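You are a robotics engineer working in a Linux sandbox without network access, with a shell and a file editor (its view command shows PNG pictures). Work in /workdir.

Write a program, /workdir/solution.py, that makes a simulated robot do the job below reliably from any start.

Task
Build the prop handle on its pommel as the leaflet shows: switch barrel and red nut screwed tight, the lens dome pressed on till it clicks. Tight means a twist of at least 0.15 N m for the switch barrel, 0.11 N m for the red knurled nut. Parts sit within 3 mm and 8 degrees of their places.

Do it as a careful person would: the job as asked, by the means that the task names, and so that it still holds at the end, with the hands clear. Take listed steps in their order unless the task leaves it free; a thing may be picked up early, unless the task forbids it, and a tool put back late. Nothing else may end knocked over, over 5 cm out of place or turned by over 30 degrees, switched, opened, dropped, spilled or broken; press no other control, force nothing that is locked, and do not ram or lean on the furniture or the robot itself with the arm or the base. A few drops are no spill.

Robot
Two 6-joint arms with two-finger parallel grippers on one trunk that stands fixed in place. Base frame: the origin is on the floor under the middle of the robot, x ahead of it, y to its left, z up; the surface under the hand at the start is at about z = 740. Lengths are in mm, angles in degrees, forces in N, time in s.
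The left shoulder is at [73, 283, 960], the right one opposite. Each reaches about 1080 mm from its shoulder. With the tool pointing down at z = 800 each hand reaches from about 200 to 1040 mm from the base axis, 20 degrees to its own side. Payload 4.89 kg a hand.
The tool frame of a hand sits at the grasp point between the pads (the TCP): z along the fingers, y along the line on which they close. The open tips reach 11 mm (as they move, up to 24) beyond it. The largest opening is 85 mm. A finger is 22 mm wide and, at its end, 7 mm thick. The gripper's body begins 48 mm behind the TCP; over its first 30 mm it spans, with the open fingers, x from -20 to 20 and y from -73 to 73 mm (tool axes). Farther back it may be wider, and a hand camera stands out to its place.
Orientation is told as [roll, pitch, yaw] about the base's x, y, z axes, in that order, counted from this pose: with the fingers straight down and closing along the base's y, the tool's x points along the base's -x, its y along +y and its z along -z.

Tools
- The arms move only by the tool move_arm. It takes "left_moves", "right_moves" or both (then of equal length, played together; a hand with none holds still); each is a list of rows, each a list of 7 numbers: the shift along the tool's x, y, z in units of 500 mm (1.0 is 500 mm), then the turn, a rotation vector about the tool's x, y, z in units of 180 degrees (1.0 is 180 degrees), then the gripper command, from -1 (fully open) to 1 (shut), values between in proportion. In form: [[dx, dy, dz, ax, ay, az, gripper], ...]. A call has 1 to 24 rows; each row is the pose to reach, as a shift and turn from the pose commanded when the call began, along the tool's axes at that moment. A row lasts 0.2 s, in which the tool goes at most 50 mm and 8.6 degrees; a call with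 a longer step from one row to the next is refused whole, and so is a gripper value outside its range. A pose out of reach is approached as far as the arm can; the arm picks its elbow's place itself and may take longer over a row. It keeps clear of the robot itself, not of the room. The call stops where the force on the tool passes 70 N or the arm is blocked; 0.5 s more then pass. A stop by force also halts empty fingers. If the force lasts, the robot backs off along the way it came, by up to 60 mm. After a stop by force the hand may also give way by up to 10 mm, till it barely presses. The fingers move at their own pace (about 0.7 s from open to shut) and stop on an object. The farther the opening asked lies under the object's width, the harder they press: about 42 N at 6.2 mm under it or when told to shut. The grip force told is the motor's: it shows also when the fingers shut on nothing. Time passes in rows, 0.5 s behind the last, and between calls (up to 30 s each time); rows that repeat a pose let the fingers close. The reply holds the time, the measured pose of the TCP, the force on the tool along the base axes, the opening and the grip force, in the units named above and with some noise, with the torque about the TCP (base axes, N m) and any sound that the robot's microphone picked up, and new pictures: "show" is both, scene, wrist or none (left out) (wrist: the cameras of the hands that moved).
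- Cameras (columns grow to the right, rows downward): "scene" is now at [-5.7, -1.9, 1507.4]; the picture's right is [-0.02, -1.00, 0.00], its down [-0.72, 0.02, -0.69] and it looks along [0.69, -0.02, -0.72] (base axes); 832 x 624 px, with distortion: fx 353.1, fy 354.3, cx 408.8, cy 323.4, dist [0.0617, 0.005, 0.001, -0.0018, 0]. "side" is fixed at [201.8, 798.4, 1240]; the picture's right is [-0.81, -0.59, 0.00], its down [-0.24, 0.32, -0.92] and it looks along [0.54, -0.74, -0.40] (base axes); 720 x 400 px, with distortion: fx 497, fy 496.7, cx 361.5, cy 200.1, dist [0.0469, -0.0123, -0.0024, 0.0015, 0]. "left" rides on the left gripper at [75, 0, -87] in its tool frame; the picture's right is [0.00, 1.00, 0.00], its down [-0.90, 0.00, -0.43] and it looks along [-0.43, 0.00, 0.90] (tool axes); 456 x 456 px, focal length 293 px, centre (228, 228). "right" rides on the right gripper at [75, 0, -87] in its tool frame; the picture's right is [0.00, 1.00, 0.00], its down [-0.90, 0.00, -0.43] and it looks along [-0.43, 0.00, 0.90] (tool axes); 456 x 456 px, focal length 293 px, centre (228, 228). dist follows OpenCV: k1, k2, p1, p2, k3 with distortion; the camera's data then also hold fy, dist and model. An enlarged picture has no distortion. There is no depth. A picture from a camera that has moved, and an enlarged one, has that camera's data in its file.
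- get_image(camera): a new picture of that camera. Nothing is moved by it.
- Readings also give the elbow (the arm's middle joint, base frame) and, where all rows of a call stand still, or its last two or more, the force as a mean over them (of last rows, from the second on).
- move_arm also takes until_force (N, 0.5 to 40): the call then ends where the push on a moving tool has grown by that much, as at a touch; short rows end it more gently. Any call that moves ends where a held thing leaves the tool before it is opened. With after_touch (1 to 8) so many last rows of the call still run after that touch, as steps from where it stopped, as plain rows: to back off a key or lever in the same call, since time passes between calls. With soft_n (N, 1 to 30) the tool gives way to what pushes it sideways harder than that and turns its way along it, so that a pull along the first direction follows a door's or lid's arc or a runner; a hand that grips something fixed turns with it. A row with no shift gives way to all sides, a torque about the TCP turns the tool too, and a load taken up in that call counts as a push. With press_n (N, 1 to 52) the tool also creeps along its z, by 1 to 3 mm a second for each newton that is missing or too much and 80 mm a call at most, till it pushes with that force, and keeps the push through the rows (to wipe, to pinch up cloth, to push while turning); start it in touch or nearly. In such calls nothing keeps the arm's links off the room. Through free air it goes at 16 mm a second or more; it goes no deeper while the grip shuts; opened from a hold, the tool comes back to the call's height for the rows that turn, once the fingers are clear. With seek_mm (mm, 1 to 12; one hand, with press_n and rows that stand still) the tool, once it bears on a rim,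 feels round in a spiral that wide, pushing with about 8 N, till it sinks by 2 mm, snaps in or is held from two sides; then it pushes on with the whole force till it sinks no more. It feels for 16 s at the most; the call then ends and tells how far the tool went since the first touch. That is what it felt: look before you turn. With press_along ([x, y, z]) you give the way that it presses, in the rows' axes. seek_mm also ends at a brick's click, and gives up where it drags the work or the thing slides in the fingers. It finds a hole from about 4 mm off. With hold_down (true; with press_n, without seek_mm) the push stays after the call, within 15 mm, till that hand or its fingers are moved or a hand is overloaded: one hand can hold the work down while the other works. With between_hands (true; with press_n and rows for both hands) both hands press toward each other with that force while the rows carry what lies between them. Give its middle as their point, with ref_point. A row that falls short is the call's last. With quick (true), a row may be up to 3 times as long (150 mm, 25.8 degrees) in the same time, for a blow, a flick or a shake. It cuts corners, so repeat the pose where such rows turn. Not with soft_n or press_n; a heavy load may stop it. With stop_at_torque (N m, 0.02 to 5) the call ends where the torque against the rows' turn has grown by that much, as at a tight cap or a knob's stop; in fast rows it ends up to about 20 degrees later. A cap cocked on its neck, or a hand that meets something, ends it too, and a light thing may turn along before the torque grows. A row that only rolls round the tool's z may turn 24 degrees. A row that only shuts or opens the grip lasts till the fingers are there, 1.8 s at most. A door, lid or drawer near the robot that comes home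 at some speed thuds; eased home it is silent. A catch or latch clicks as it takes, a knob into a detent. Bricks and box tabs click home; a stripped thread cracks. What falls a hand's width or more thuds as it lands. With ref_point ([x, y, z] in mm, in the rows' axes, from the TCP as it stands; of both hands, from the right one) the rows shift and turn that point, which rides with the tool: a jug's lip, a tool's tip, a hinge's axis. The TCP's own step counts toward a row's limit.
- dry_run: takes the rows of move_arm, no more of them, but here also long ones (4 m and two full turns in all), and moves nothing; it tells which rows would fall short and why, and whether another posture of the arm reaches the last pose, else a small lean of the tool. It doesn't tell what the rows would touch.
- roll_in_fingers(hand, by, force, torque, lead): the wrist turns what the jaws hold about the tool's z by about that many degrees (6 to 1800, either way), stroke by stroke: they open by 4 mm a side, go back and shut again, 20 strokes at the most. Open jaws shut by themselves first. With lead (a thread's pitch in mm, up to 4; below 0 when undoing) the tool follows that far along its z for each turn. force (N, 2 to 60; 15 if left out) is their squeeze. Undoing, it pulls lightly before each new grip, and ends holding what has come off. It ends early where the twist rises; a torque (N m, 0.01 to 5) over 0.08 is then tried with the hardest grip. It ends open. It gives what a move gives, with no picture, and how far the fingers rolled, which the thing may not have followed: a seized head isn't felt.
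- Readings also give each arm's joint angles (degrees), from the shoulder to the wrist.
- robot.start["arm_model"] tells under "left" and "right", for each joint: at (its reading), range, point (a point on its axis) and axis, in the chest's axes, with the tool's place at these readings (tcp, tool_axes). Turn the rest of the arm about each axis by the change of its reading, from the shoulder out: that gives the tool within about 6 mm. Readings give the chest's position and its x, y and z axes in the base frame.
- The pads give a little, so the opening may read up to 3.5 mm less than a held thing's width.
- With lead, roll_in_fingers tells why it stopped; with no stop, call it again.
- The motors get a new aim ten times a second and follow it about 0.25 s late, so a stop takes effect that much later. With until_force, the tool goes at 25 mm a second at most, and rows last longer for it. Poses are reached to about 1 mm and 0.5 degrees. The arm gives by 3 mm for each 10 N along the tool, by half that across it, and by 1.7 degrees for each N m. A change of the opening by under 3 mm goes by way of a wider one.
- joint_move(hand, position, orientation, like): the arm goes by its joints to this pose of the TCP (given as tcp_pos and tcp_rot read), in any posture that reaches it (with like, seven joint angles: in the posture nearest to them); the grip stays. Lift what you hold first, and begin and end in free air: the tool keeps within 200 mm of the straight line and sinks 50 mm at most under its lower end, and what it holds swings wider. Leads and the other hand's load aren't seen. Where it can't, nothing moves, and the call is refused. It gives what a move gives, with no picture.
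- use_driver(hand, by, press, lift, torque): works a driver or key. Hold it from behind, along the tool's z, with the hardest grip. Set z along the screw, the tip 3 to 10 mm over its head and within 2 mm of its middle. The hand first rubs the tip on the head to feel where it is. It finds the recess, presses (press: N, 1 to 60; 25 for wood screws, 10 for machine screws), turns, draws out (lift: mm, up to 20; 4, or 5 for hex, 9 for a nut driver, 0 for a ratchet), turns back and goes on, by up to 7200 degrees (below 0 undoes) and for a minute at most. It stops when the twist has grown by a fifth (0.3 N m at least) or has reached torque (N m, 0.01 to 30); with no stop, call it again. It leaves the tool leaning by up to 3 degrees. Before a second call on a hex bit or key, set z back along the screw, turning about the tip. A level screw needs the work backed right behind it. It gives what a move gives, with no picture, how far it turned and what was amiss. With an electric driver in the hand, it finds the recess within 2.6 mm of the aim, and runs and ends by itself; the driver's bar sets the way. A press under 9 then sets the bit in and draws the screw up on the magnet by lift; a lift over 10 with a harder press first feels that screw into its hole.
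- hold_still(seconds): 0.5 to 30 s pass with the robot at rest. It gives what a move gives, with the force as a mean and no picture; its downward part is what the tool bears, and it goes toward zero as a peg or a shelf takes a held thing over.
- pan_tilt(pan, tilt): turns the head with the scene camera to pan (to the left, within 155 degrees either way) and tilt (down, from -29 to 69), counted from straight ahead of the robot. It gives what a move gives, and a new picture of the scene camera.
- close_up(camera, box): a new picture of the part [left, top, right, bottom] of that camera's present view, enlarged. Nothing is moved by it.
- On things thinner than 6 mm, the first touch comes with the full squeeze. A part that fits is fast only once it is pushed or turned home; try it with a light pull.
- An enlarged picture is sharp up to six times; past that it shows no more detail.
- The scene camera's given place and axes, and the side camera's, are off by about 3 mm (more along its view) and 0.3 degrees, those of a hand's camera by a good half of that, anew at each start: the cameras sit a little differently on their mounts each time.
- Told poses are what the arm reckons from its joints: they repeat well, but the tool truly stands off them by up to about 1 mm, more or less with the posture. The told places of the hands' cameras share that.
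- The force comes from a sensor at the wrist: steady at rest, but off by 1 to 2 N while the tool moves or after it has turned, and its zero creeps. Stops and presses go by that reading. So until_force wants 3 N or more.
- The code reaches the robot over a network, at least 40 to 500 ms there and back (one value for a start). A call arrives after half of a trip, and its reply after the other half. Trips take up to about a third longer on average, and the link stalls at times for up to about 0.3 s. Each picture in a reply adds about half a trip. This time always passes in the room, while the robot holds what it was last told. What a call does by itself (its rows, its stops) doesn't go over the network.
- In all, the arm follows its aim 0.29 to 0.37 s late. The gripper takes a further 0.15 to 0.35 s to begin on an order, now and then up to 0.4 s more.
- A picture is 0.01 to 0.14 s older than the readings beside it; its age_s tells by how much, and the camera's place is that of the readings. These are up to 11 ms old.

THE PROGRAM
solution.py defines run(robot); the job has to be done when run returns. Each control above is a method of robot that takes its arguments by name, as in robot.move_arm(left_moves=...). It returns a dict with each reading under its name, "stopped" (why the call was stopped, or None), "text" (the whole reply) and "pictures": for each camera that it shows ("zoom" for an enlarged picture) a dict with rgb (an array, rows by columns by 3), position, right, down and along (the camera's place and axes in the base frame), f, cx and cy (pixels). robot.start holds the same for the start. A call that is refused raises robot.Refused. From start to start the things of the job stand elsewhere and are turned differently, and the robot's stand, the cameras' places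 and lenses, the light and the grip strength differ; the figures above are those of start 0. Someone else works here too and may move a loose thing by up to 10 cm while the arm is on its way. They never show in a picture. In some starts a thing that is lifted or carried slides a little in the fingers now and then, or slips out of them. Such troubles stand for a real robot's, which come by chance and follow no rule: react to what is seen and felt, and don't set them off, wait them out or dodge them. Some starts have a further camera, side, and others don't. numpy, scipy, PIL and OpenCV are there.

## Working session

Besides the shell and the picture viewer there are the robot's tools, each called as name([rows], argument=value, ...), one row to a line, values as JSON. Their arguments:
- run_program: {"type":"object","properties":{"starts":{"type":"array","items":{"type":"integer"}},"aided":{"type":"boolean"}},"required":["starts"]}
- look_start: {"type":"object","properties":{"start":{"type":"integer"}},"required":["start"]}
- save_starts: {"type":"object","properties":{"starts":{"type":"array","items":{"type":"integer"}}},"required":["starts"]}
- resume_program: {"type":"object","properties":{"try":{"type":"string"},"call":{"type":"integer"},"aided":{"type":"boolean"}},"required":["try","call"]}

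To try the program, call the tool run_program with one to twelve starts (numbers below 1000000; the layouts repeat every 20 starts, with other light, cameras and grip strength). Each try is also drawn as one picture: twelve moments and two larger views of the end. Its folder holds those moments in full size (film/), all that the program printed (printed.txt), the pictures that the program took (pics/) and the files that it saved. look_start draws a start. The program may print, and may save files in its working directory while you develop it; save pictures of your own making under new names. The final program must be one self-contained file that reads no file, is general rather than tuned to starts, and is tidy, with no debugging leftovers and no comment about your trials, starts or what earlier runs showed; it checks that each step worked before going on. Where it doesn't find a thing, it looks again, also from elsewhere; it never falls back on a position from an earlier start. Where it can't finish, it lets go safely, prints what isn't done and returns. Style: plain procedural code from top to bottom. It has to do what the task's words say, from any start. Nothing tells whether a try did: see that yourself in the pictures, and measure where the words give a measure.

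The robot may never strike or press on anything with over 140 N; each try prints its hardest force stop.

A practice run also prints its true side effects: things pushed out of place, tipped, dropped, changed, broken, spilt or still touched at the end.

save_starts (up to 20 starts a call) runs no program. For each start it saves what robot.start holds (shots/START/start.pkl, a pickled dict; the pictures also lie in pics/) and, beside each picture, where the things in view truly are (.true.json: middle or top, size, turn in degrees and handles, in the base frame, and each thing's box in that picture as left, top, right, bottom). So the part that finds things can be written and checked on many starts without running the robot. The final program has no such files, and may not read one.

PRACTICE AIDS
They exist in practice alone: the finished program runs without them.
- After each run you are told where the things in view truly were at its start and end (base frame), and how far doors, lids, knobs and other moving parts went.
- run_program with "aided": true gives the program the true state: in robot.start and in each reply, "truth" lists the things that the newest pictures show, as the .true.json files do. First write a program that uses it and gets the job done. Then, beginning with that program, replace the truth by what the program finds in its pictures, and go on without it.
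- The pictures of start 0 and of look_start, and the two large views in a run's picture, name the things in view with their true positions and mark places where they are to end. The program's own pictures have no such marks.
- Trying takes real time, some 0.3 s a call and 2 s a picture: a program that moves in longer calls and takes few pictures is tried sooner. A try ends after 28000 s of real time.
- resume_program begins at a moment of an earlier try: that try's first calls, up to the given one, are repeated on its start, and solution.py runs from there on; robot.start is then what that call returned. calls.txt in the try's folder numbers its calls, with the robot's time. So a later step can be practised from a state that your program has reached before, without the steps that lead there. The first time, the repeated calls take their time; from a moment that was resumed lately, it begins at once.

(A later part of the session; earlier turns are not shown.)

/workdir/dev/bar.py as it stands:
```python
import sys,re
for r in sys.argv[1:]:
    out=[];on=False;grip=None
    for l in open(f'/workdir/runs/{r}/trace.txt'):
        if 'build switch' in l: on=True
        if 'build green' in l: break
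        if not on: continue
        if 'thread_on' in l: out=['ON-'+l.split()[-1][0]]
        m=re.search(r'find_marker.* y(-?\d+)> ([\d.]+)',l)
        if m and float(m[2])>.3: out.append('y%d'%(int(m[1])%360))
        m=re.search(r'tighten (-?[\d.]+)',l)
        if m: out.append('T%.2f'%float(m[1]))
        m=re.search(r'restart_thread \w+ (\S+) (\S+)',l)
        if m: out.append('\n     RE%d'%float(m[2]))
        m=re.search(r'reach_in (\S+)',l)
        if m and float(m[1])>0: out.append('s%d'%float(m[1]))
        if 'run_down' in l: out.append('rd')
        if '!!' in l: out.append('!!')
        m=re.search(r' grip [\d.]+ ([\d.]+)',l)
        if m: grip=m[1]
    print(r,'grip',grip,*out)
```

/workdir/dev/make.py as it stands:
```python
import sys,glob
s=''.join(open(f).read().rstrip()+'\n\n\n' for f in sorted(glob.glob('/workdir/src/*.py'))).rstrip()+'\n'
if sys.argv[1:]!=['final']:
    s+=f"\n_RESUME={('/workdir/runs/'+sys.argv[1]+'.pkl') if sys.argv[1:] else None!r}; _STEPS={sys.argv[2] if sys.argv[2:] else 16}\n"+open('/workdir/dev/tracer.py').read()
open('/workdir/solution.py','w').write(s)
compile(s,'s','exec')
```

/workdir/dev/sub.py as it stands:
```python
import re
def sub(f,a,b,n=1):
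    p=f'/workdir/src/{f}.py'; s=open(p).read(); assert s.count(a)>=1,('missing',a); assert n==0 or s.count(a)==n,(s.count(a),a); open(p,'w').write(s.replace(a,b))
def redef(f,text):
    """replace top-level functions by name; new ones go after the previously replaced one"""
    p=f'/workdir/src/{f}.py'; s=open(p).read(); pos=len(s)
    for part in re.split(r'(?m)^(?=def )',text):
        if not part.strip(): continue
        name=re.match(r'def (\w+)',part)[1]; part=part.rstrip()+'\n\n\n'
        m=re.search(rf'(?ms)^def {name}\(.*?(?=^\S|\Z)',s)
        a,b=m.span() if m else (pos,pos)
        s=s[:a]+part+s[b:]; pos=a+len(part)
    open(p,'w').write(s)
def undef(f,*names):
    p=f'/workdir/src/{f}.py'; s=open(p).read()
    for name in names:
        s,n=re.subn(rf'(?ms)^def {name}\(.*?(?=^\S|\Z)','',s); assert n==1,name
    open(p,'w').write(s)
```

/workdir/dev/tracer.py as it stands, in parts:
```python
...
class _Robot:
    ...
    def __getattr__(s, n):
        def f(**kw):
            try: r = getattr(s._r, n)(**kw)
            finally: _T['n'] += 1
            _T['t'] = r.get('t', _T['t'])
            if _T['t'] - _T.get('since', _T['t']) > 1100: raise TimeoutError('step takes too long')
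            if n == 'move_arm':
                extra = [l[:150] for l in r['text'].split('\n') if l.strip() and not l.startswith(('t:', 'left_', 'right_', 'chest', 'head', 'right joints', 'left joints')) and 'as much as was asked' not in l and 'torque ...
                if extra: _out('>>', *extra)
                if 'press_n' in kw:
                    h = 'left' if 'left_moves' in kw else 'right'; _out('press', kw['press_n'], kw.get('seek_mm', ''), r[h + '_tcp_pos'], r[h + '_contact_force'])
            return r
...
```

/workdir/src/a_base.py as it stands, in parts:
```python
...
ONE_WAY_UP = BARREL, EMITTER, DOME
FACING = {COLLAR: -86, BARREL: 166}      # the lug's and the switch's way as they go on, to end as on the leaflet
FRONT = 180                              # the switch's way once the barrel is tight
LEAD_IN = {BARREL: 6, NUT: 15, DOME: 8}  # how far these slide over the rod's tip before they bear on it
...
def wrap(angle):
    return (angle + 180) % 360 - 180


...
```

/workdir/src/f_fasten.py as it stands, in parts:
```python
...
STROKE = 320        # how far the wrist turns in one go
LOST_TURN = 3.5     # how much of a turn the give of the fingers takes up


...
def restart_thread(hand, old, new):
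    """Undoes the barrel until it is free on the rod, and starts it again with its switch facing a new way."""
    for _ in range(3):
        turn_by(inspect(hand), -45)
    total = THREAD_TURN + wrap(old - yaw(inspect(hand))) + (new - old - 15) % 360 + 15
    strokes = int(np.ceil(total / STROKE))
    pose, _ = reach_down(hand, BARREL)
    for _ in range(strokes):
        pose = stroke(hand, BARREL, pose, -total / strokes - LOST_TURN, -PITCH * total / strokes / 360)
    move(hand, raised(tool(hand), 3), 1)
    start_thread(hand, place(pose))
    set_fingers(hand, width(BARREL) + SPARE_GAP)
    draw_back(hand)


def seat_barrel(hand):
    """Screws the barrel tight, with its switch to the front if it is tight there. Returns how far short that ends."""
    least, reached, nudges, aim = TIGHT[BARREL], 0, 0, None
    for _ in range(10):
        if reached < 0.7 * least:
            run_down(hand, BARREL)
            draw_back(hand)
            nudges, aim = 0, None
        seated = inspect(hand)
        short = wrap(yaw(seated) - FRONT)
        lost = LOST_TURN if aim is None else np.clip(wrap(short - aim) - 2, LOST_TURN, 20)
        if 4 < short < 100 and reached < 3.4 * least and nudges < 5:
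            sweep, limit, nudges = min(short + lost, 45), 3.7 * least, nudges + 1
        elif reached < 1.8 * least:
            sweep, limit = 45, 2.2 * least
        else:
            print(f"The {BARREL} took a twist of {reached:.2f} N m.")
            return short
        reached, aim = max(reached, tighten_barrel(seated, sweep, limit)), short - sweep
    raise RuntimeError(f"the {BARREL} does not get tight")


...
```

run_program(starts=[63,64,66,67,68,69,71,73,74,75,76,78])

```text
start 63: the program ran to its end; ended at 1493 s after 827 calls; force stops 0; side effects: none; picture: runs/027_start63/film.png
truly, at the start (base frame, mm): belt collar middle [497.0, 66.0, 752.0], turned 35.0 degrees; leather grip ring middle [828.0, 247.0, 749.0], turned -121.0 degrees; brass spacer middle [763.0, -33.0, 755.0], turned 154.0 degrees; leather grip ring middle [547.0, -82.0, 760.0], turned 155.0 degrees; brass spacer middle [800.0, 100.0, 750.0], turned 154.0 degrees; leather grip ring middle [618.0, 180.0, 760.0], turned 178.0 degrees; brass spacer middle [522.0, -8.0, 755.0], turned 59.0 degrees; leather grip ring middle [519.0, 234.0, 760.0], turned 10.0 degrees; blue guard middle [557.0, -330.0, 755.0], turned 30.0 degrees; green light ring middle [796.0, -406.0, 752.0], turned -87.0 degrees; finned neck middle [755.0, -269.0, 758.0], turned -29.0 degrees; white ring middle [594.0, -192.0, 755.0], turned -163.0 degrees; flared emitter middle [592.0, -409.0, 760.0], turned 143.0 degrees; switch barrel middle [650.0, 14.0, 806.0], turned 125.0 degrees; red knurled nut middle [467.0, -230.0, 746.0], turned -72.0 degrees; green lens dome middle [724.0, -411.0, 759.0], turned -121.0 degrees
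truly, at the end (base frame, mm): belt collar middle [688.0, -58.0, 780.0], turned -95.0 degrees; leather grip ring middle [689.0, -53.0, 794.0], turned -156.0 degrees; brass spacer middle [689.0, -52.0, 832.0], turned 145.0 degrees; leather grip ring middle [689.0, -53.0, 819.0], turned 153.0 degrees; brass spacer middle [687.0, -52.0, 858.0], turned 127.0 degrees; leather grip ring middle [688.0, -53.0, 845.0], turned 151.0 degrees; brass spacer middle [688.0, -52.0, 807.0], turned 50.0 degrees; leather grip ring middle [688.0, -53.0, 871.0], turned -23.0 degrees; blue guard middle [688.0, -53.0, 884.0], turned 36.0 degrees; green light ring middle [689.0, -52.0, 933.0], turned -59.0 degrees; finned neck middle [688.0, -52.0, 944.0], turned -14.0 degrees; white ring middle [689.0, -52.0, 955.0], turned -154.0 degrees; flared emitter middle [688.0, -52.0, 968.0], turned 176.0 degrees; switch barrel middle [686.0, -52.0, 944.0], turned -87.0 degrees; red knurled nut middle [688.0, -52.0, 983.0], turned -81.0 degrees; green lens dome middle [688.0, -52.0, 1000.0], turned -74.0 degrees
At the leather grip ring: the leather grip ring is not where it was seen.
The switch barrel took a twist of 0.35 N m.
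The switch barrel took a twist of 0.33 N m.
The red knurled nut took a twist of 0.25 N m.
The prop handle is built.

start 64: the program ran to its end; ended at 1175 s after 601 calls; force stops 0; side effects: none; picture: runs/027_start64/film.png
truly, at the start (base frame, mm): belt collar middle [508.0, 223.0, 756.0], turned 141.0 degrees; leather grip ring middle [575.0, 217.0, 760.0], turned 35.0 degrees; brass spacer middle [517.0, -199.0, 755.0], turned 79.0 degrees; leather grip ring middle [805.0, 84.0, 749.0], turned -29.0 degrees; brass spacer middle [660.0, -240.0, 755.0], turned 18.0 degrees; leather grip ring middle [498.0, -20.0, 756.0], turned 120.0 degrees; brass spacer middle [492.0, -94.0, 749.0], turned 77.0 degrees; leather grip ring middle [728.0, 255.0, 760.0], turned -17.0 degrees; blue guard middle [628.0, -400.0, 755.0], turned 160.0 degrees; green light ring middle [736.0, -152.0, 755.0], turned -97.0 degrees; finned neck middle [717.0, -276.0, 758.0], turned -158.0 degrees; white ring middle [677.0, -169.0, 755.0], turned 116.0 degrees; flared emitter middle [706.0, -379.0, 760.0], turned -153.0 degrees; switch barrel middle [859.0, -258.0, 772.0], turned 115.0 degrees; red knurled nut middle [753.0, -521.0, 746.0], turned 103.0 degrees; green lens dome middle [593.0, -149.0, 759.0], turned -142.0 degrees
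truly, at the end (base frame, mm): belt collar middle [688.0, -109.0, 780.0], turned -92.0 degrees; leather grip ring middle [689.0, -102.0, 794.0], turned 0.0 degrees; brass spacer middle [687.0, -102.0, 833.0], turned 77.0 degrees; leather grip ring middle [689.0, -102.0, 872.0], turned -37.0 degrees; brass spacer middle [689.0, -102.0, 807.0], turned 26.0 degrees; leather grip ring middle [689.0, -102.0, 846.0], turned 110.0 degrees; brass spacer middle [688.0, -102.0, 859.0], turned 73.0 degrees; leather grip ring middle [689.0, -102.0, 820.0], turned -46.0 degrees; blue guard middle [688.0, -102.0, 885.0], turned -176.0 degrees; green light ring middle [688.0, -101.0, 933.0], turned -106.0 degrees; finned neck middle [689.0, -102.0, 945.0], turned -150.0 degrees; white ring middle [688.0, -102.0, 955.0], turned 114.0 degrees; flared emitter middle [688.0, -102.0, 968.0], turned -127.0 degrees; switch barrel middle [686.0, -102.0, 944.0], turned -88.0 degrees; red knurled nut middle [688.0, -102.0, 983.0], turned 115.0 degrees; green lens dome middle [688.0, -102.0, 1000.0], turned -136.0 degrees
The switch barrel took a twist of 0.55 N m.
The red knurled nut took a twist of 0.24 N m.
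The prop handle is built.

start 66: the program ran to its end; ended at 1136 s after 568 calls; force stops 0; side effects: none; picture: runs/027_start66/film.png
truly, at the start (base frame, mm): belt collar middle [480.0, 401.0, 756.0], turned -168.0 degrees; leather grip ring middle [624.0, 221.0, 760.0], turned 28.0 degrees; brass spacer middle [721.0, 257.0, 755.0], turned -135.0 degrees; leather grip ring middle [578.0, 157.0, 760.0], turned 103.0 degrees; brass spacer middle [750.0, 1.0, 750.0], turned -107.0 degrees; leather grip ring middle [702.0, 320.0, 760.0], turned 47.0 degrees; brass spacer middle [484.0, 176.0, 755.0], turned -112.0 degrees; leather grip ring middle [646.0, 448.0, 749.0], turned -109.0 degrees; blue guard middle [739.0, -315.0, 753.0], turned -117.0 degrees; green light ring middle [749.0, -77.0, 751.0], turned -106.0 degrees; finned neck middle [449.0, 66.0, 754.0], turned -140.0 degrees; white ring middle [542.0, -311.0, 755.0], turned 76.0 degrees; flared emitter middle [730.0, 120.0, 760.0], turned 32.0 degrees; switch barrel middle [499.0, -12.0, 806.0], turned 40.0 degrees; red knurled nut middle [489.0, -309.0, 757.0], turned -147.0 degrees; green lens dome middle [462.0, 123.0, 759.0], turned -30.0 degrees
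truly, at the end (base frame, mm): belt collar middle [638.0, 41.0, 780.0], turned -90.0 degrees; leather grip ring middle [639.0, 48.0, 820.0], turned 8.0 degrees; brass spacer middle [638.0, 47.0, 807.0], turned -156.0 degrees; leather grip ring middle [639.0, 47.0, 872.0], turned 88.0 degrees; brass spacer middle [637.0, 48.0, 859.0], turned -127.0 degrees; leather grip ring middle [638.0, 47.0, 846.0], turned 15.0 degrees; brass spacer middle [638.0, 48.0, 833.0], turned -124.0 degrees; leather grip ring middle [637.0, 47.0, 794.0], turned -160.0 degrees; blue guard middle [638.0, 48.0, 885.0], turned -68.0 degrees; green light ring middle [639.0, 48.0, 933.0], turned -84.0 degrees; finned neck middle [638.0, 48.0, 945.0], turned -153.0 degrees; white ring middle [638.0, 48.0, 955.0], turned 109.0 degrees; flared emitter middle [638.0, 48.0, 968.0], turned 24.0 degrees; switch barrel middle [636.0, 48.0, 944.0], turned -88.0 degrees; red knurled nut middle [638.0, 48.0, 983.0], turned -138.0 degrees; green lens dome middle [638.0, 48.0, 1000.0], turned -25.0 degrees
The switch barrel took a twist of 0.53 N m.
The red knurled nut took a twist of 0.28 N m.
The prop handle is built.

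start 67: the program ran to its end; ended at 1625 s after 747 calls; force stops 0; side effects: none; picture: runs/027_start67/film.png
truly, at the start (base frame, mm): belt collar middle [557.0, 271.0, 756.0], turned -137.0 degrees; leather grip ring middle [739.0, 353.0, 760.0], turned 88.0 degrees; brass spacer middle [536.0, 17.0, 744.0], turned 161.0 degrees; leather grip ring middle [631.0, 108.0, 760.0], turned -149.0 degrees; brass spacer middle [566.0, 132.0, 755.0], turned 132.0 degrees; leather grip ring middle [654.0, 258.0, 760.0], turned -168.0 degrees; brass spacer middle [586.0, 407.0, 755.0], turned 159.0 degrees; leather grip ring middle [704.0, 427.0, 749.0], turned -177.0 degrees; blue guard middle [592.0, -115.0, 755.0], turned 78.0 degrees; green light ring middle [555.0, -284.0, 754.0], turned -166.0 degrees; finned neck middle [819.0, -276.0, 758.0], turned 57.0 degrees; white ring middle [632.0, -353.0, 744.0], turned 150.0 degrees; flared emitter middle [848.0, 81.0, 755.0], turned 65.0 degrees; switch barrel middle [611.0, 43.0, 806.0], turned -137.0 degrees; red knurled nut middle [680.0, -120.0, 757.0], turned 115.0 degrees; green lens dome middle [862.0, -74.0, 748.0], turned 171.0 degrees
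truly, at the end (base frame, mm): belt collar middle [738.0, 42.0, 780.0], turned -92.0 degrees; leather grip ring middle [738.0, 48.0, 794.0], turned 49.0 degrees; brass spacer middle [737.0, 48.0, 807.0], turned 162.0 degrees; leather grip ring middle [738.0, 48.0, 845.0], turned -163.0 degrees; brass spacer middle [738.0, 47.0, 833.0], turned 125.0 degrees; leather grip ring middle [738.0, 47.0, 820.0], turned 168.0 degrees; brass spacer middle [738.0, 48.0, 858.0], turned 111.0 degrees; leather grip ring middle [737.0, 47.0, 871.0], turned 128.0 degrees; blue guard middle [739.0, 48.0, 884.0], turned 74.0 degrees; green light ring middle [739.0, 48.0, 933.0], turned -150.0 degrees; finned neck middle [738.0, 49.0, 944.0], turned 82.0 degrees; white ring middle [738.0, 47.0, 955.0], turned -177.0 degrees; flared emitter middle [739.0, 49.0, 968.0], turned 38.0 degrees; switch barrel middle [736.0, 48.0, 944.0], turned -95.0 degrees; red knurled nut middle [738.0, 48.0, 983.0], turned 100.0 degrees; green lens dome middle [738.0, 48.0, 1000.0], turned -175.0 degrees
At the leather grip ring: the leather grip ring is not where it was seen.
The switch barrel took a twist of 0.35 N m.
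The switch barrel took a twist of 0.29 N m.
The red knurled nut took a twist of 0.25 N m.
The prop handle is built.

start 68: the program ran to its end; ended at 914 s after 558 calls; force stops 0; side effects: none; picture: runs/027_start68/film.png
truly, at the start (base frame, mm): belt collar middle [920.0, 298.0, 745.0], turned -148.0 degrees; leather grip ring middle [813.0, 173.0, 760.0], turned -4.0 degrees; brass spacer middle [841.0, -30.0, 754.0], turned 63.0 degrees; leather grip ring middle [539.0, 250.0, 749.0], turned 132.0 degrees; brass spacer middle [669.0, 415.0, 744.0], turned -116.0 degrees; leather grip ring middle [656.0, 309.0, 760.0], turned -166.0 degrees; brass spacer middle [663.0, 95.0, 755.0], turned 134.0 degrees; leather grip ring middle [755.0, -77.0, 760.0], turned -80.0 degrees; blue guard middle [538.0, -138.0, 750.0], turned 39.0 degrees; green light ring middle [610.0, -165.0, 755.0], turned 154.0 degrees; finned neck middle [713.0, -259.0, 758.0], turned 101.0 degrees; white ring middle [670.0, -339.0, 755.0], turned -9.0 degrees; flared emitter middle [786.0, -287.0, 760.0], turned -78.0 degrees; switch barrel middle [899.0, 34.0, 782.0], turned 70.0 degrees; red knurled nut middle [678.0, -17.0, 757.0], turned -104.0 degrees; green lens dome middle [614.0, -269.0, 759.0], turned -155.0 degrees
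truly, at the end (base frame, mm): belt collar middle [737.0, -8.0, 780.0], turned -91.0 degrees; leather grip ring middle [738.0, -1.0, 820.0], turned -26.0 degrees; brass spacer middle [738.0, -2.0, 859.0], turned 72.0 degrees; leather grip ring middle [739.0, -2.0, 872.0], turned 114.0 degrees; brass spacer middle [738.0, -2.0, 833.0], turned -162.0 degrees; leather grip ring middle [739.0, -2.0, 846.0], turned 166.0 degrees; brass spacer middle [738.0, -2.0, 807.0], turned 116.0 degrees; leather grip ring middle [737.0, -2.0, 794.0], turned -75.0 degrees; blue guard middle [737.0, -2.0, 885.0], turned 40.0 degrees; green light ring middle [738.0, -2.0, 933.0], turned 163.0 degrees; finned neck middle [737.0, -2.0, 944.0], turned 118.0 degrees; white ring middle [738.0, -2.0, 955.0], turned 13.0 degrees; flared emitter middle [738.0, -1.0, 968.0], turned -61.0 degrees; switch barrel middle [736.0, -2.0, 944.0], turned -92.0 degrees; red knurled nut middle [738.0, -2.0, 983.0], turned -129.0 degrees; green lens dome middle [738.0, -2.0, 1000.0], turned -132.0 degrees
The switch barrel took a twist of 0.31 N m.
The red knurled nut took a twist of 0.31 N m.
The prop handle is built.

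start 69: the program ran to its end; ended at 1441 s after 653 calls; force stops 0; side effects: none; picture: runs/027_start69/film.png
truly, at the start (base frame, mm): belt collar middle [751.0, 236.0, 751.0], turned 95.0 degrees; leather grip ring middle [691.0, -293.0, 760.0], turned -49.0 degrees; brass spacer middle [719.0, 125.0, 755.0], turned 6.0 degrees; leather grip ring middle [687.0, -33.0, 760.0], turned 52.0 degrees; brass spacer middle [521.0, -164.0, 755.0], turned 65.0 degrees; leather grip ring middle [477.0, 287.0, 749.0], turned -150.0 degrees; brass spacer middle [688.0, 187.0, 755.0], turned 61.0 degrees; leather grip ring middle [662.0, 104.0, 760.0], turned -134.0 degrees; blue guard middle [547.0, -377.0, 755.0], turned 68.0 degrees; green light ring middle [655.0, -178.0, 755.0], turned 18.0 degrees; finned neck middle [582.0, -204.0, 758.0], turned -46.0 degrees; white ring middle [759.0, -158.0, 744.0], turned 129.0 degrees; flared emitter middle [575.0, -19.0, 760.0], turned -127.0 degrees; switch barrel middle [706.0, -428.0, 806.0], turned 165.0 degrees; red knurled nut middle [409.0, -219.0, 746.0], turned -44.0 degrees; green lens dome middle [732.0, -219.0, 759.0], turned -58.0 degrees
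truly, at the end (base frame, mm): belt collar middle [638.0, -108.0, 780.0], turned -93.0 degrees; leather grip ring middle [639.0, -103.0, 846.0], turned -30.0 degrees; brass spacer middle [638.0, -102.0, 833.0], turned -17.0 degrees; leather grip ring middle [638.0, -102.0, 820.0], turned 47.0 degrees; brass spacer middle [638.0, -102.0, 807.0], turned 48.0 degrees; leather grip ring middle [638.0, -102.0, 872.0], turned 153.0 degrees; brass spacer middle [639.0, -102.0, 859.0], turned 32.0 degrees; leather grip ring middle [637.0, -102.0, 794.0], turned -160.0 degrees; blue guard middle [638.0, -102.0, 885.0], turned 95.0 degrees; green light ring middle [638.0, -103.0, 933.0], turned 35.0 degrees; finned neck middle [637.0, -102.0, 945.0], turned -35.0 degrees; white ring middle [638.0, -102.0, 955.0], turned 137.0 degrees; flared emitter middle [638.0, -102.0, 968.0], turned -139.0 degrees; switch barrel middle [636.0, -102.0, 944.0], turned -88.0 degrees; red knurled nut middle [638.0, -102.0, 983.0], turned -91.0 degrees; green lens dome middle [638.0, -102.0, 1000.0], turned -57.0 degrees
At the belt collar: the belt collar is not where it was seen.
At the belt collar: the belt collar is not where it was seen.
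At the brass spacer: the right arm was stopped: stopped in row 5 (right hand): the held thing left the tool; the commanded pose is now the measured one.
At the leather grip ring: the right arm was stopped: stopped in row 1 (right hand): the held thing left the tool; the commanded pose is now the measured one.
At the blue guard: the right arm was stopped: stopped in row 4 (right hand): the held thing left the tool; the commanded pose is now the measured one.
The switch barrel took a twist of 0.36 N m.
At the red knurled nut: the right arm was stopped: stopped in row 8 (right hand): the held thing left the tool; the commanded pose is now the measured one.
The red knurled nut took a twist of 0.25 N m.
The prop handle is built.

start 71: the program ran to its end; ended at 1745 s after 1024 calls; force stops 0; side effects: none; picture: runs/027_start71/film.png
truly, at the start (base frame, mm): belt collar middle [589.0, -57.0, 756.0], turned -109.0 degrees; leather grip ring middle [806.0, 91.0, 749.0], turned -116.0 degrees; brass spacer middle [710.0, 153.0, 755.0], turned 14.0 degrees; leather grip ring middle [778.0, -102.0, 760.0], turned 133.0 degrees; brass spacer middle [535.0, 14.0, 755.0], turned -43.0 degrees; leather grip ring middle [508.0, 310.0, 757.0], turned -69.0 degrees; brass spacer middle [746.0, -9.0, 755.0], turned -10.0 degrees; leather grip ring middle [777.0, 303.0, 760.0], turned 146.0 degrees; blue guard middle [663.0, 66.0, 755.0], turned -39.0 degrees; green light ring middle [791.0, -168.0, 754.0], turned -55.0 degrees; finned neck middle [469.0, -294.0, 747.0], turned -11.0 degrees; white ring middle [540.0, -453.0, 744.0], turned -31.0 degrees; flared emitter middle [664.0, -452.0, 749.0], turned -144.0 degrees; switch barrel middle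 [486.0, -203.0, 795.0], turned -67.0 degrees; red knurled nut middle [666.0, -274.0, 757.0], turned 102.0 degrees; green lens dome middle [706.0, -249.0, 759.0], turned 87.0 degrees
truly, at the end (base frame, mm): belt collar middle [688.0, -58.0, 780.0], turned -93.0 degrees; leather grip ring middle [688.0, -53.0, 871.0], turned -145.0 degrees; brass spacer middle [689.0, -52.0, 807.0], turned -5.0 degrees; leather grip ring middle [689.0, -52.0, 820.0], turned 125.0 degrees; brass spacer middle [689.0, -52.0, 832.0], turned -55.0 degrees; leather grip ring middle [689.0, -52.0, 845.0], turned -169.0 degrees; brass spacer middle [689.0, -52.0, 858.0], turned -31.0 degrees; leather grip ring middle [689.0, -52.0, 794.0], turned 110.0 degrees; blue guard middle [689.0, -52.0, 884.0], turned -62.0 degrees; green light ring middle [689.0, -53.0, 933.0], turned -28.0 degrees; finned neck middle [688.0, -52.0, 944.0], turned 16.0 degrees; white ring middle [689.0, -52.0, 955.0], turned 19.0 degrees; flared emitter middle [688.0, -52.0, 968.0], turned -107.0 degrees; switch barrel middle [686.0, -52.0, 944.0], turned -89.0 degrees; red knurled nut middle [688.0, -52.0, 983.0], turned 102.0 degrees; green lens dome middle [688.0, -52.0, 1000.0], turned 108.0 degrees
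At the leather grip ring: the left arm was stopped: stopped in row 4 (left hand): the held thing left the tool; the commanded pose is now the measured one.
At the brass spacer: the right arm was stopped: stopped in row 7 (right hand): the held thing left the tool; the commanded pose is now the measured one.
The switch barrel took a twist of 0.30 N m.
The switch barrel took a twist of 0.29 N m.
The switch barrel took a twist of 0.33 N m.
The red knurled nut took a twist of 0.25 N m.
The prop handle is built.

start 73: the program ran to its end; ended at 1630 s after 821 calls; force stops 0; side effects: none; picture: runs/027_start73/film.png
truly, at the start (base frame, mm): belt collar middle [704.0, 114.0, 756.0], turned -105.0 degrees; leather grip ring middle [638.0, 262.0, 760.0], turned -13.0 degrees; brass spacer middle [695.0, 222.0, 755.0], turned -112.0 degrees; leather grip ring middle [853.0, 240.0, 760.0], turned -38.0 degrees; brass spacer middle [638.0, -71.0, 755.0], turned 118.0 degrees; leather grip ring middle [717.0, -9.0, 760.0], turned -20.0 degrees; brass spacer middle [589.0, 165.0, 744.0], turned -49.0 degrees; leather grip ring middle [633.0, 11.0, 760.0], turned 176.0 degrees; blue guard middle [599.0, -245.0, 752.0], turned 13.0 degrees; green light ring middle [838.0, -73.0, 755.0], turned 127.0 degrees; finned neck middle [703.0, -75.0, 758.0], turned -33.0 degrees; white ring middle [913.0, -145.0, 744.0], turned -138.0 degrees; flared emitter middle [575.0, -115.0, 749.0], turned -166.0 degrees; switch barrel middle [761.0, -210.0, 806.0], turned 158.0 degrees; red knurled nut middle [843.0, -310.0, 757.0], turned -29.0 degrees; green lens dome middle [885.0, -20.0, 759.0], turned -4.0 degrees
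truly, at the end (base frame, mm): belt collar middle [789.0, -8.0, 780.0], turned -92.0 degrees; leather grip ring middle [789.0, -3.0, 820.0], turned -42.0 degrees; brass spacer middle [789.0, -2.0, 832.0], turned -142.0 degrees; leather grip ring middle [789.0, -1.0, 794.0], turned -61.0 degrees; brass spacer middle [789.0, -2.0, 858.0], turned 111.0 degrees; leather grip ring middle [790.0, -3.0, 845.0], turned -29.0 degrees; brass spacer middle [789.0, -2.0, 807.0], turned -61.0 degrees; leather grip ring middle [789.0, -2.0, 871.0], turned 160.0 degrees; blue guard middle [788.0, -1.0, 884.0], turned 17.0 degrees; green light ring middle [789.0, -2.0, 933.0], turned 130.0 degrees; finned neck middle [789.0, -2.0, 944.0], turned -36.0 degrees; white ring middle [788.0, -2.0, 955.0], turned -124.0 degrees; flared emitter middle [788.0, -2.0, 968.0], turned -167.0 degrees; switch barrel middle [787.0, -2.0, 944.0], turned -90.0 degrees; red knurled nut middle [789.0, -2.0, 983.0], turned -23.0 degrees; green lens dome middle [789.0, -2.0, 1000.0], turned 7.0 degrees
At the brass spacer: the left hand missed the brass spacer.
The switch barrel took a twist of 0.31 N m.
The switch barrel took a twist of 0.28 N m.
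The red knurled nut took a twist of 0.27 N m.
The prop handle is built.

start 74: the program ran to its end; ended at 1739 s after 984 calls; force stops 0; side effects: none; picture: runs/027_start74/film.png
truly, at the start (base frame, mm): belt collar middle [830.0, 349.0, 745.0], turned 133.0 degrees; leather grip ring middle [681.0, -104.0, 760.0], turned 23.0 degrees; brass spacer middle [656.0, -39.0, 755.0], turned -106.0 degrees; leather grip ring middle [873.0, 11.0, 760.0], turned 38.0 degrees; brass spacer middle [665.0, -159.0, 755.0], turned -3.0 degrees; leather grip ring middle [728.0, 327.0, 749.0], turned -76.0 degrees; brass spacer middle [902.0, 101.0, 750.0], turned 106.0 degrees; leather grip ring middle [807.0, -160.0, 760.0], turned -143.0 degrees; blue guard middle [559.0, -22.0, 744.0], turned -34.0 degrees; green light ring middle [692.0, -252.0, 755.0], turned 87.0 degrees; finned neck middle [748.0, -434.0, 747.0], turned -156.0 degrees; white ring middle [873.0, -59.0, 755.0], turned 168.0 degrees; flared emitter middle [594.0, -213.0, 754.0], turned -28.0 degrees; switch barrel middle [688.0, 95.0, 806.0], turned -14.0 degrees; red knurled nut middle [669.0, -392.0, 757.0], turned -170.0 degrees; green lens dome middle [878.0, -107.0, 759.0], turned -70.0 degrees
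truly, at the end (base frame, mm): belt collar middle [788.0, -58.0, 780.0], turned -94.0 degrees; leather grip ring middle [789.0, -52.0, 845.0], turned 10.0 degrees; brass spacer middle [788.0, -52.0, 807.0], turned -114.0 degrees; leather grip ring middle [789.0, -51.0, 794.0], turned 17.0 degrees; brass spacer middle [788.0, -52.0, 832.0], turned -16.0 degrees; leather grip ring middle [789.0, -52.0, 871.0], turned -135.0 degrees; brass spacer middle [789.0, -51.0, 858.0], turned 68.0 degrees; leather grip ring middle [788.0, -52.0, 819.0], turned -144.0 degrees; blue guard middle [789.0, -51.0, 884.0], turned -48.0 degrees; green light ring middle [789.0, -52.0, 933.0], turned 99.0 degrees; finned neck middle [789.0, -52.0, 944.0], turned -113.0 degrees; white ring middle [789.0, -52.0, 955.0], turned -176.0 degrees; flared emitter middle [789.0, -51.0, 968.0], turned -12.0 degrees; switch barrel middle [786.0, -52.0, 944.0], turned -96.0 degrees; red knurled nut middle [788.0, -52.0, 983.0], turned -166.0 degrees; green lens dome middle [788.0, -52.0, 1000.0], turned -63.0 degrees
The switch barrel took a twist of 0.32 N m.
The switch barrel took a twist of 0.31 N m.
The switch barrel took a twist of 0.41 N m.
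The red knurled nut took a twist of 0.28 N m.
The prop handle is built.

start 75: the program ran to its end; ended at 1465 s after 829 calls; force stops 0; side effects: none; picture: runs/027_start75/film.png
truly, at the start (base frame, mm): belt collar middle [798.0, 281.0, 756.0], turned 172.0 degrees; leather grip ring middle [550.0, -62.0, 757.0], turned 44.0 degrees; brass spacer middle [689.0, 459.0, 744.0], turned -145.0 degrees; leather grip ring middle [789.0, 402.0, 760.0], turned 109.0 degrees; brass spacer middle [726.0, 262.0, 755.0], turned 161.0 degrees; leather grip ring middle [682.0, 31.0, 760.0], turned 12.0 degrees; brass spacer middle [607.0, 192.0, 755.0], turned -152.0 degrees; leather grip ring middle [603.0, 26.0, 760.0], turned 32.0 degrees; blue guard middle [668.0, -357.0, 744.0], turned -158.0 degrees; green light ring middle [830.0, -81.0, 755.0], turned -24.0 degrees; finned neck middle [828.0, -319.0, 755.0], turned 4.0 degrees; white ring middle [894.0, -246.0, 744.0], turned 35.0 degrees; flared emitter middle [651.0, 108.0, 760.0], turned 40.0 degrees; switch barrel middle [831.0, 0.0, 806.0], turned -160.0 degrees; red knurled nut middle [572.0, -304.0, 757.0], turned -16.0 degrees; green lens dome middle [652.0, -290.0, 759.0], turned 8.0 degrees
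truly, at the end (base frame, mm): belt collar middle [738.0, 42.0, 780.0], turned -89.0 degrees; leather grip ring middle [739.0, 47.0, 872.0], turned 44.0 degrees; brass spacer middle [739.0, 47.0, 859.0], turned 169.0 degrees; leather grip ring middle [737.0, 48.0, 794.0], turned 74.0 degrees; brass spacer middle [739.0, 48.0, 807.0], turned 143.0 degrees; leather grip ring middle [739.0, 48.0, 846.0], turned 1.0 degrees; brass spacer middle [738.0, 48.0, 833.0], turned -165.0 degrees; leather grip ring middle [738.0, 49.0, 820.0], turned 24.0 degrees; blue guard middle [739.0, 48.0, 885.0], turned -128.0 degrees; green light ring middle [830.0, -81.0, 755.0], turned -24.0 degrees; finned neck middle [828.0, -321.0, 754.0], turned 5.0 degrees; white ring middle [894.0, -246.0, 744.0], turned 35.0 degrees; flared emitter middle [651.0, 108.0, 760.0], turned 40.0 degrees; switch barrel middle [736.0, 47.0, 944.0], turned -78.0 degrees; red knurled nut middle [572.0, -304.0, 757.0], turned -16.0 degrees; green lens dome middle [652.0, -290.0, 759.0], turned 8.0 degrees
The switch barrel took a twist of 0.37 N m.
The switch barrel took a twist of 0.32 N m.
CRASH

start 76: the program ran to its end; ended at 1149 s after 583 calls; force stops 0; side effects: none; picture: runs/027_start76/film.png
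truly, at the start (base frame, mm): belt collar middle [486.0, 27.0, 745.0], turned -120.0 degrees; leather grip ring middle [596.0, 115.0, 760.0], turned -75.0 degrees; brass spacer middle [798.0, 294.0, 751.0], turned -34.0 degrees; leather grip ring middle [667.0, -134.0, 760.0], turned 155.0 degrees; brass spacer middle [664.0, 357.0, 744.0], turned 156.0 degrees; leather grip ring middle [502.0, 239.0, 757.0], turned -62.0 degrees; brass spacer middle [714.0, 25.0, 755.0], turned -123.0 degrees; leather grip ring middle [571.0, 55.0, 760.0], turned -97.0 degrees; blue guard middle [481.0, -91.0, 744.0], turned 23.0 degrees; green light ring middle [524.0, -372.0, 755.0], turned 82.0 degrees; finned neck middle [744.0, -107.0, 758.0], turned -21.0 degrees; white ring middle [725.0, -415.0, 753.0], turned 14.0 degrees; flared emitter middle [820.0, -380.0, 749.0], turned -9.0 degrees; switch barrel middle [782.0, -194.0, 806.0], turned -122.0 degrees; red knurled nut middle [615.0, -411.0, 757.0], turned 68.0 degrees; green lens dome middle [598.0, -90.0, 759.0], turned 83.0 degrees
truly, at the end (base frame, mm): belt collar middle [687.0, -59.0, 780.0], turned -89.0 degrees; leather grip ring middle [688.0, -52.0, 794.0], turned -78.0 degrees; brass spacer middle [688.0, -52.0, 859.0], turned -72.0 degrees; leather grip ring middle [689.0, -52.0, 820.0], turned 161.0 degrees; brass spacer middle [688.0, -52.0, 833.0], turned 95.0 degrees; leather grip ring middle [688.0, -52.0, 872.0], turned -81.0 degrees; brass spacer middle [688.0, -52.0, 807.0], turned -130.0 degrees; leather grip ring middle [689.0, -51.0, 846.0], turned -119.0 degrees; blue guard middle [687.0, -52.0, 885.0], turned 16.0 degrees; green light ring middle [689.0, -52.0, 933.0], turned 119.0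 degrees; finned neck middle [688.0, -53.0, 945.0], turned -19.0 degrees; white ring middle [688.0, -52.0, 955.0], turned -11.0 degrees; flared emitter middle [688.0, -51.0, 968.0], turned 20.0 degrees; switch barrel middle [686.0, -52.0, 944.0], turned -86.0 degrees; red knurled nut middle [688.0, -52.0, 983.0], turned 87.0 degrees; green lens dome middle [688.0, -52.0, 1000.0], turned 83.0 degrees
At the leather grip ring: the leather grip ring is not where it was seen.
At the brass spacer: the left arm was stopped: stopped in row 5 (left hand): the held thing left the tool; the commanded pose is now the measured one.
At the brass spacer: the left arm was stopped: stopped in row 1 (left hand): the held thing left the tool; the commanded pose is now the measured one.
The switch barrel took a twist of 0.46 N m.
The red knurled nut took a twist of 0.27 N m.
The prop handle is built.

start 78: the program ran to its end; ended at 907 s after 520 calls; force stops 0; side effects: none; picture: runs/027_start78/film.png
truly, at the start (base frame, mm): belt collar middle [483.0, 16.0, 745.0], turned -91.0 degrees; leather grip ring middle [580.0, 186.0, 760.0], turned 100.0 degrees; brass spacer middle [546.0, 250.0, 755.0], turned -169.0 degrees; leather grip ring middle [495.0, -132.0, 755.0], turned -34.0 degrees; brass spacer middle [489.0, 191.0, 744.0], turned -159.0 degrees; leather grip ring middle [622.0, 112.0, 760.0], turned 137.0 degrees; brass spacer middle [487.0, 266.0, 744.0], turned -130.0 degrees; leather grip ring middle [467.0, 78.0, 749.0], turned -49.0 degrees; blue guard middle [747.0, -465.0, 754.0], turned -14.0 degrees; green light ring middle [526.0, -386.0, 755.0], turned 17.0 degrees; finned neck middle [701.0, -279.0, 758.0], turned -84.0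 degrees; white ring middle [570.0, -259.0, 755.0], turned -122.0 degrees; flared emitter middle [784.0, -230.0, 760.0], turned -5.0 degrees; switch barrel middle [651.0, -197.0, 806.0], turned 18.0 degrees; red knurled nut middle [558.0, -134.0, 757.0], turned 125.0 degrees; green lens dome middle [558.0, -456.0, 759.0], turned 77.0 degrees
truly, at the end (base frame, mm): belt collar middle [688.0, -109.0, 780.0], turned -89.0 degrees; leather grip ring middle [689.0, -102.0, 820.0], turned 69.0 degrees; brass spacer middle [688.0, -102.0, 859.0], turned 159.0 degrees; leather grip ring middle [689.0, -102.0, 872.0], turned -32.0 degrees; brass spacer middle [688.0, -102.0, 833.0], turned 170.0 degrees; leather grip ring middle [689.0, -102.0, 846.0], turned 119.0 degrees; brass spacer middle [688.0, -102.0, 807.0], turned -161.0 degrees; leather grip ring middle [687.0, -102.0, 794.0], turned -61.0 degrees; blue guard middle [688.0, -102.0, 885.0], turned 42.0 degrees; green light ring middle [689.0, -102.0, 933.0], turned 44.0 degrees; finned neck middle [688.0, -103.0, 944.0], turned -65.0 degrees; white ring middle [688.0, -102.0, 955.0], turned -115.0 degrees; flared emitter middle [688.0, -102.0, 968.0], turned 3.0 degrees; switch barrel middle [686.0, -102.0, 944.0], turned -93.0 degrees; red knurled nut middle [688.0, -102.0, 983.0], turned 105.0 degrees; green lens dome middle [688.0, -102.0, 1000.0], turned 111.0 degrees
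The switch barrel took a twist of 0.35 N m.
The red knurled nut took a twist of 0.25 N m.
The prop handle is built.
```

```bash
cd /workdir; tail -4 runs/027_start75/trace.txt | cut -c1-200; python dev/bar.py $(cd runs; ls -d 027_start*)
```

```text
                                                  ^^^^^^^^^^^^^^^^^^^^^^^^^^^^^^^^^^^^^^^^^
TimeoutError: step takes too long

 829 1464.4  end
027_start63 grip 29.1 ON-l rd y184 s45 T0.16 y142 s45 T0.25 y110 s45 T0.35 y84 
     RE268 y84 y118 y160 y204 rd y276 s45 T0.19 y230 s45 T0.26 y196 s25 T0.33 y184
027_start64 grip 31.0 ON-l rd y218 s41 T0.38 y190 s21 T0.55 y184
027_start66 grip 28.3 ON-r rd y214 s37 T0.36 y190 s21 T0.53 y182
027_start67 grip 32.7 ON-l rd y180 s45 T0.19 y140 s45 T0.35 y112 
     RE240 y112 y146 y190 y234 rd y238 s45 T0.25 y196 s19 T0.29 y180
027_start68 grip 35.1 ON-l rd y206 s29 T0.31 y182
027_start69 grip 36.2 ON-r rd y204 s27 T0.29 y186 s13 T0.27 y184 s13 T0.36 y182
027_start71 grip 27.6 ON-r rd y188 s11 T0.13 y178 s45 T0.24 y140 s45 T0.30 y110 
     RE242 y110 y144 y188 y232 rd y236 s45 T0.16 y200 s27 T0.23 y184 s45 T0.29 y164 
     RE264 y164 y196 y240 y286 rd y274 s45 T0.20 y230 s45 T0.28 y198 s29 T0.33 y182
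027_start73 grip 27.8 ON-r rd y180 s45 T0.18 y136 s45 T0.31 y110 
     RE242 y110 y154 y198 y242 rd y264 s45 T0.26 y218 s41 T0.26 y188 s17 T0.28 y180
027_start74 grip 28.4 ON-r rd y178 s45 T0.16 y134 s45 T0.32 y118 
     RE234 y118 y160 y204 y248 rd y240 s45 T0.26 y196 s19 T0.22 y178 s45 T0.31 y158 
     RE262 y158 y190 y236 y280 rd y266 s45 T0.21 y224 s45 T0.32 y192 s23 T0.41 y176
027_start75 grip 22.1 ON-l rd y222 s45 T0.27 y194 s29 T0.35 y190 s30 T0.33 y188 s28 T0.37 y186 s26 T0.30 y186 
     RE154 y186 y196 y208 y252 rd y182 s45 T0.32 y154 
     RE186 y154 y186 y230 y274 rd y230 s45 T0.28 y200 s33 T0.41 y196 s36 T0.46 y192 s32 T0.33 y192 s32 !!
027_start76 grip 34.8 ON-r rd y210 s33 T0.32 y188 s17 T0.46 y184
027_start78 grip 35.7 ON-r rd y200 s23 T0.35 y178
```

```bash
cd /workdir && for r in 63 67 69 76; do echo == $r; grep -B6 -A0 "not where" runs/027_start$r/trace.txt | grep -E "pick|recogn" | cut -c1-150; grep -A6 "not where" runs/027_start$r/trace.txt | grep parts | cut -c1-420;  done; echo == 73; grep -B12 -A6 "missed" runs/027_start73/trace.txt | cut -c1-220
```

```text
== 63
 100  188.3    recognise #100 leather grip ring -> (<562.2 -76.8 759.2 t0.0 y-105> 0.02)
 100  188.3    recognise #100 leather grip ring -> (<579.7 -73.1 768.7 t0.0 y-105> 0.08)
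 100  188.3    recognise #100 white ring -> (<588.3 -71.7 764.2 t57.4 y73> 0.10)
 100  188.3    recognise #100 flared emitter -> (<591.5 -74.7 768.1 t0.0 y-95> 0.10)
 100  188.3    recognise #100 finned neck -> (<585.2 -77.1 776.1 t0.0 y-95> 0.10)
 100  188.3    recognise #100 brass spacer -> (<587.6 -77.1 775.7 t0.0 y-95> 0.20)
 100  188.3    !! pick RuntimeError('the leather grip ring is not where it was seen')
 106  196.7   parts red[467, -230]t0:0.83 fin[754, -270]t0:0.82 lea[605, -84]t0:0.76 lea[619, 180]t0:0.75 blu[557, -331]t0:0.74 lea[521, 234]t0:0.73 whi[594, -192]t0:0.73 bra[763, -34]t0:0.68 fla[592, -409]t0:0.68 len[733, -417]t0:0.67 swi[648, 13]t0:0.63 bra[799, 99]t22:0.62 gre[795, -406]t27:0.56
== 67
 186  379.7    recognise #186 leather grip ring -> (<700.1 419.1 740.9 t74.8 y-0> 0.02)
 186  379.7    recognise #186 leather grip ring -> (<680.9 452.2 754.9 t0.0 y-9> 0.07)
 186  379.7    recognise #186 flared emitter -> (<681.8 460.2 760.5 t0.0 y11> 0.07)
 186  379.7    recognise #186 white ring -> (<674.6 460.7 758.1 t0.0 y11> 0.07)
 186  379.7    recognise #186 finned neck -> (<678.3 458.4 760.4 t0.0 y11> 0.07)
 186  379.7    !! pick RuntimeError('the leather grip ring is not where it was seen')
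 192  388.5   parts red[680, -120]t0:0.79 lea[674, 474]t0:0.78 blu[592, -115]t0:0.77 fin[817, -275]t0:0.77 len[852, -73]t51:0.72 whi[631, -352]t0:0.70 gre[555, -284]t41:0.67 swi[613, 42]t0:0.52 fla[847, 80]t39:0.35
== 69
  24   51.2    recognise #24 belt collar -> (<786.8 -485.9 749.9 t0.0 y-41> 0.00)
  24   51.2    recognise #24 belt collar -> (<768.1 -483.2 737.7 t0.0 y-41> 0.00)
  24   51.2    recognise #24 finned neck -> (<766.3 -486.0 733.5 t0.0 y-29> 0.00)
  24   51.2    recognise #24 flared emitter -> (<770.6 -490.7 731.9 t0.0 y-29> 0.01)
  24   51.2    recognise #24 white ring -> (<765.8 -487.2 733.8 t0.0 y-29> 0.01)
  24   51.2    !! pick RuntimeError('the belt collar is not where it was seen')
  31   62.6   pick (belt collar <738.4 224.8 755.3 t45.0 y101> 0.47)
  34   86.6    recognise #34 belt collar -> (<737.4 236.8 757.5 t85.9 y-90> 0.15)
  34   86.6    recognise #34 belt collar -> (<744.3 235.8 757.8 t77.0 y110> 0.10)
  34   86.6    recognise #34 finned neck -> (<734.6 238.1 757.0 t80.1 y-91> 0.25)
  34   86.6    !! pick RuntimeError('the belt collar is not where it was seen')
  31   62.6   parts bra[522, -164]t0:0.87 red[410, -219]t0:0.86 bra[688, 187]t0:0.85 bra[719, 125]t0:0.85 fin[583, -204]t0:0.83 gre[655, -178]t0:0.81 fla[576, -19]t0:0.80 lea[662, 104]t0:0.79 lea[687, -33]t0:0.78 lea[691, -293]t0:0.78 lea[478, 287]t0:0.77 len[740, -222]t14:0.76 blu[548, -377]t0:0.72 whi[758, -158]t0:0.69 swi[705, -429]t0:0.64 bel[738, 225]t45:0.47 whi[797, -487]t89:0.37
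  40   95.4   parts bra[522, -164]t0:0.86 red[410, -219]t0:0.86 bra[719, 125]t0:0.86 bra[688, 187]t0:0.86 fin[582, -204]t0:0.83 gre[655, -178]t0:0.81 fla[576, -19]t0:0.80 lea[662, 104]t0:0.79 lea[687, -33]t0:0.79 lea[691, -293]t0:0.78 lea[478, 287]t0:0.77 len[740, -222]t15:0.76 blu[548, -377]t0:0.71 whi[758, -158]t0:0.69 swi[705, -429]t0:0.64 bel[819, 236]t0:0.59 whi[797, -487]t89:0.37 lea[666, -89]t52:0.33
== 76
  49  105.2    recognise #49 leather grip ring -> (<609.2 106.9 760.2 t0.0 y-78> 0.01)
  49  105.2    recognise #49 leather grip ring -> (<630.5 101.7 767.6 t89.4 y-5> 0.01)
  49  105.2    recognise #49 finned neck -> (<637.5 107.9 775.0 t0.0 y-90> 0.04)
  49  105.2    recognise #49 white ring -> (<632.9 107.0 770.5 t0.0 y-90> 0.03)
  49  105.2    recognise #49 flared emitter -> (<637.5 97.6 772.1 t83.8 y172> 0.06)
  49  105.2    !! pick RuntimeError('the leather grip ring is not where it was seen')
  55  113.3   parts bra[715, 24]t0:0.84 len[599, -90]t0:0.84 fin[744, -108]t0:0.83 bra[667, 356]t0:0.81 red[614, -411]t0:0.78 gre[524, -372]t0:0.78 lea[634, 76]t0:0.77 blu[482, -91]t0:0.76 lea[667, -135]t0:0.76 lea[573, 55]t0:0.75 fla[818, -381]t0:0.65 lea[505, 242]t36:0.62 swi[783, -196]t0:0.60 bra[799, 292]t26:0.55 whi[721, -413]t57:0.40 whi[885, -223]t89:0.34
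== 73
 165  328.2    feel 0 <790.9 -2.6 862.7 t0.4v y170> err [ 0.13 -0.42  0.35] F [-1.7 -0.4  1.2]
 167  331.9   inspect left
 169  333.6    fit (#169) (<788.9 -2.2 847.3 t0.3 y0> 0.52) d [-0.16  0.38  2.58]
 169  333.6  state
 169  333.6  build brass spacer
 169  333.6   pick (brass spacer <639.9 -72.1 753.7 t0.0 y-96> 0.83)
 169  333.6    plan (left <639.9 -72.1 774.4 t0.0v y164> True) grip <0.0 0.0 20.7 t0.0v y-100> [-30.   0.   0. -14.] 0.1s
 173  340.1    recognise #173 brass spacer -> (<638.7 -71.2 753.7 t0.0 y-63> 0.68)
 173  340.1    recognise #173 brass spacer -> (<638.7 -71.2 753.7 t0.0 y-63> 0.68)
 173  340.1    plan (left <638.7 -71.2 774.4 t0.0v y167> True) grip <0.0 -0.0 20.7 t0.0v y-130> [-30.   0.   0. -17.] 0.1s
 175  345.8    feel 0 <639.5 -71.6 773.9 t0.1v y167> err [ 0.8  -0.39 -0.53] F [-0.3 -0.2  0.6]
 176  347.7    grip 0.0 17.9 F [-0.4  0.   0. ]
 178  351.6    !! pick RuntimeError('the left hand missed the brass spacer')
 178  351.6  clear_hands
 180  357.6  survey
 184  358.9   fit (#184) (<788.4 -1.4 737.8 t0.4 y0> 0.82) d [-0.66  1.19 -0.95]
 184  358.9   parts bra[675, -155]t0:0.84 gre[839, -73]t0:0.81 fin[705, -76]t0:0.80 fla[578, -116]t0:0.76 red[845, -310]t0:0.75 lea[635, 10]t0:0.74 whi[913, -145]t0:0.71 blu[602, -247]t18:0.64 swi[761, -212]t0:0.52 len[8
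 184  358.9  state
 184  358.9  build brass spacer
```

```bash
cd /workdir/dev && cat > /tmp/ed.py <<'EOF'
from sub import *
sub('f_fasten','''LOST_TURN = 3.5     # how much of a turn the give of the fingers takes up
''','''STROKE_LOSS = 6     # how much of a stroke the give of the fingers takes up
''')
sub('f_fasten','-total / strokes - LOST_TURN','-total / strokes - STROKE_LOSS')
sub('f_fasten','lost = LOST_TURN if aim is None else np.clip(wrap(short - aim) - 2, LOST_TURN, 20)','lost = 4 if aim is None else np.clip(wrap(short - aim) - 1, 4, 20)')
sub('a_base','BARREL: 166}','BARREL: 164}')
sub('a_base','FRONT = 180 ','FRONT = 181 ')
EOF
PYTHONPATH=. python /tmp/ed.py; sed -i 's/> 1100: raise/> 1700: raise/' tracer.py; cd ..; python dev/make.py
```

```text
(no output)
```

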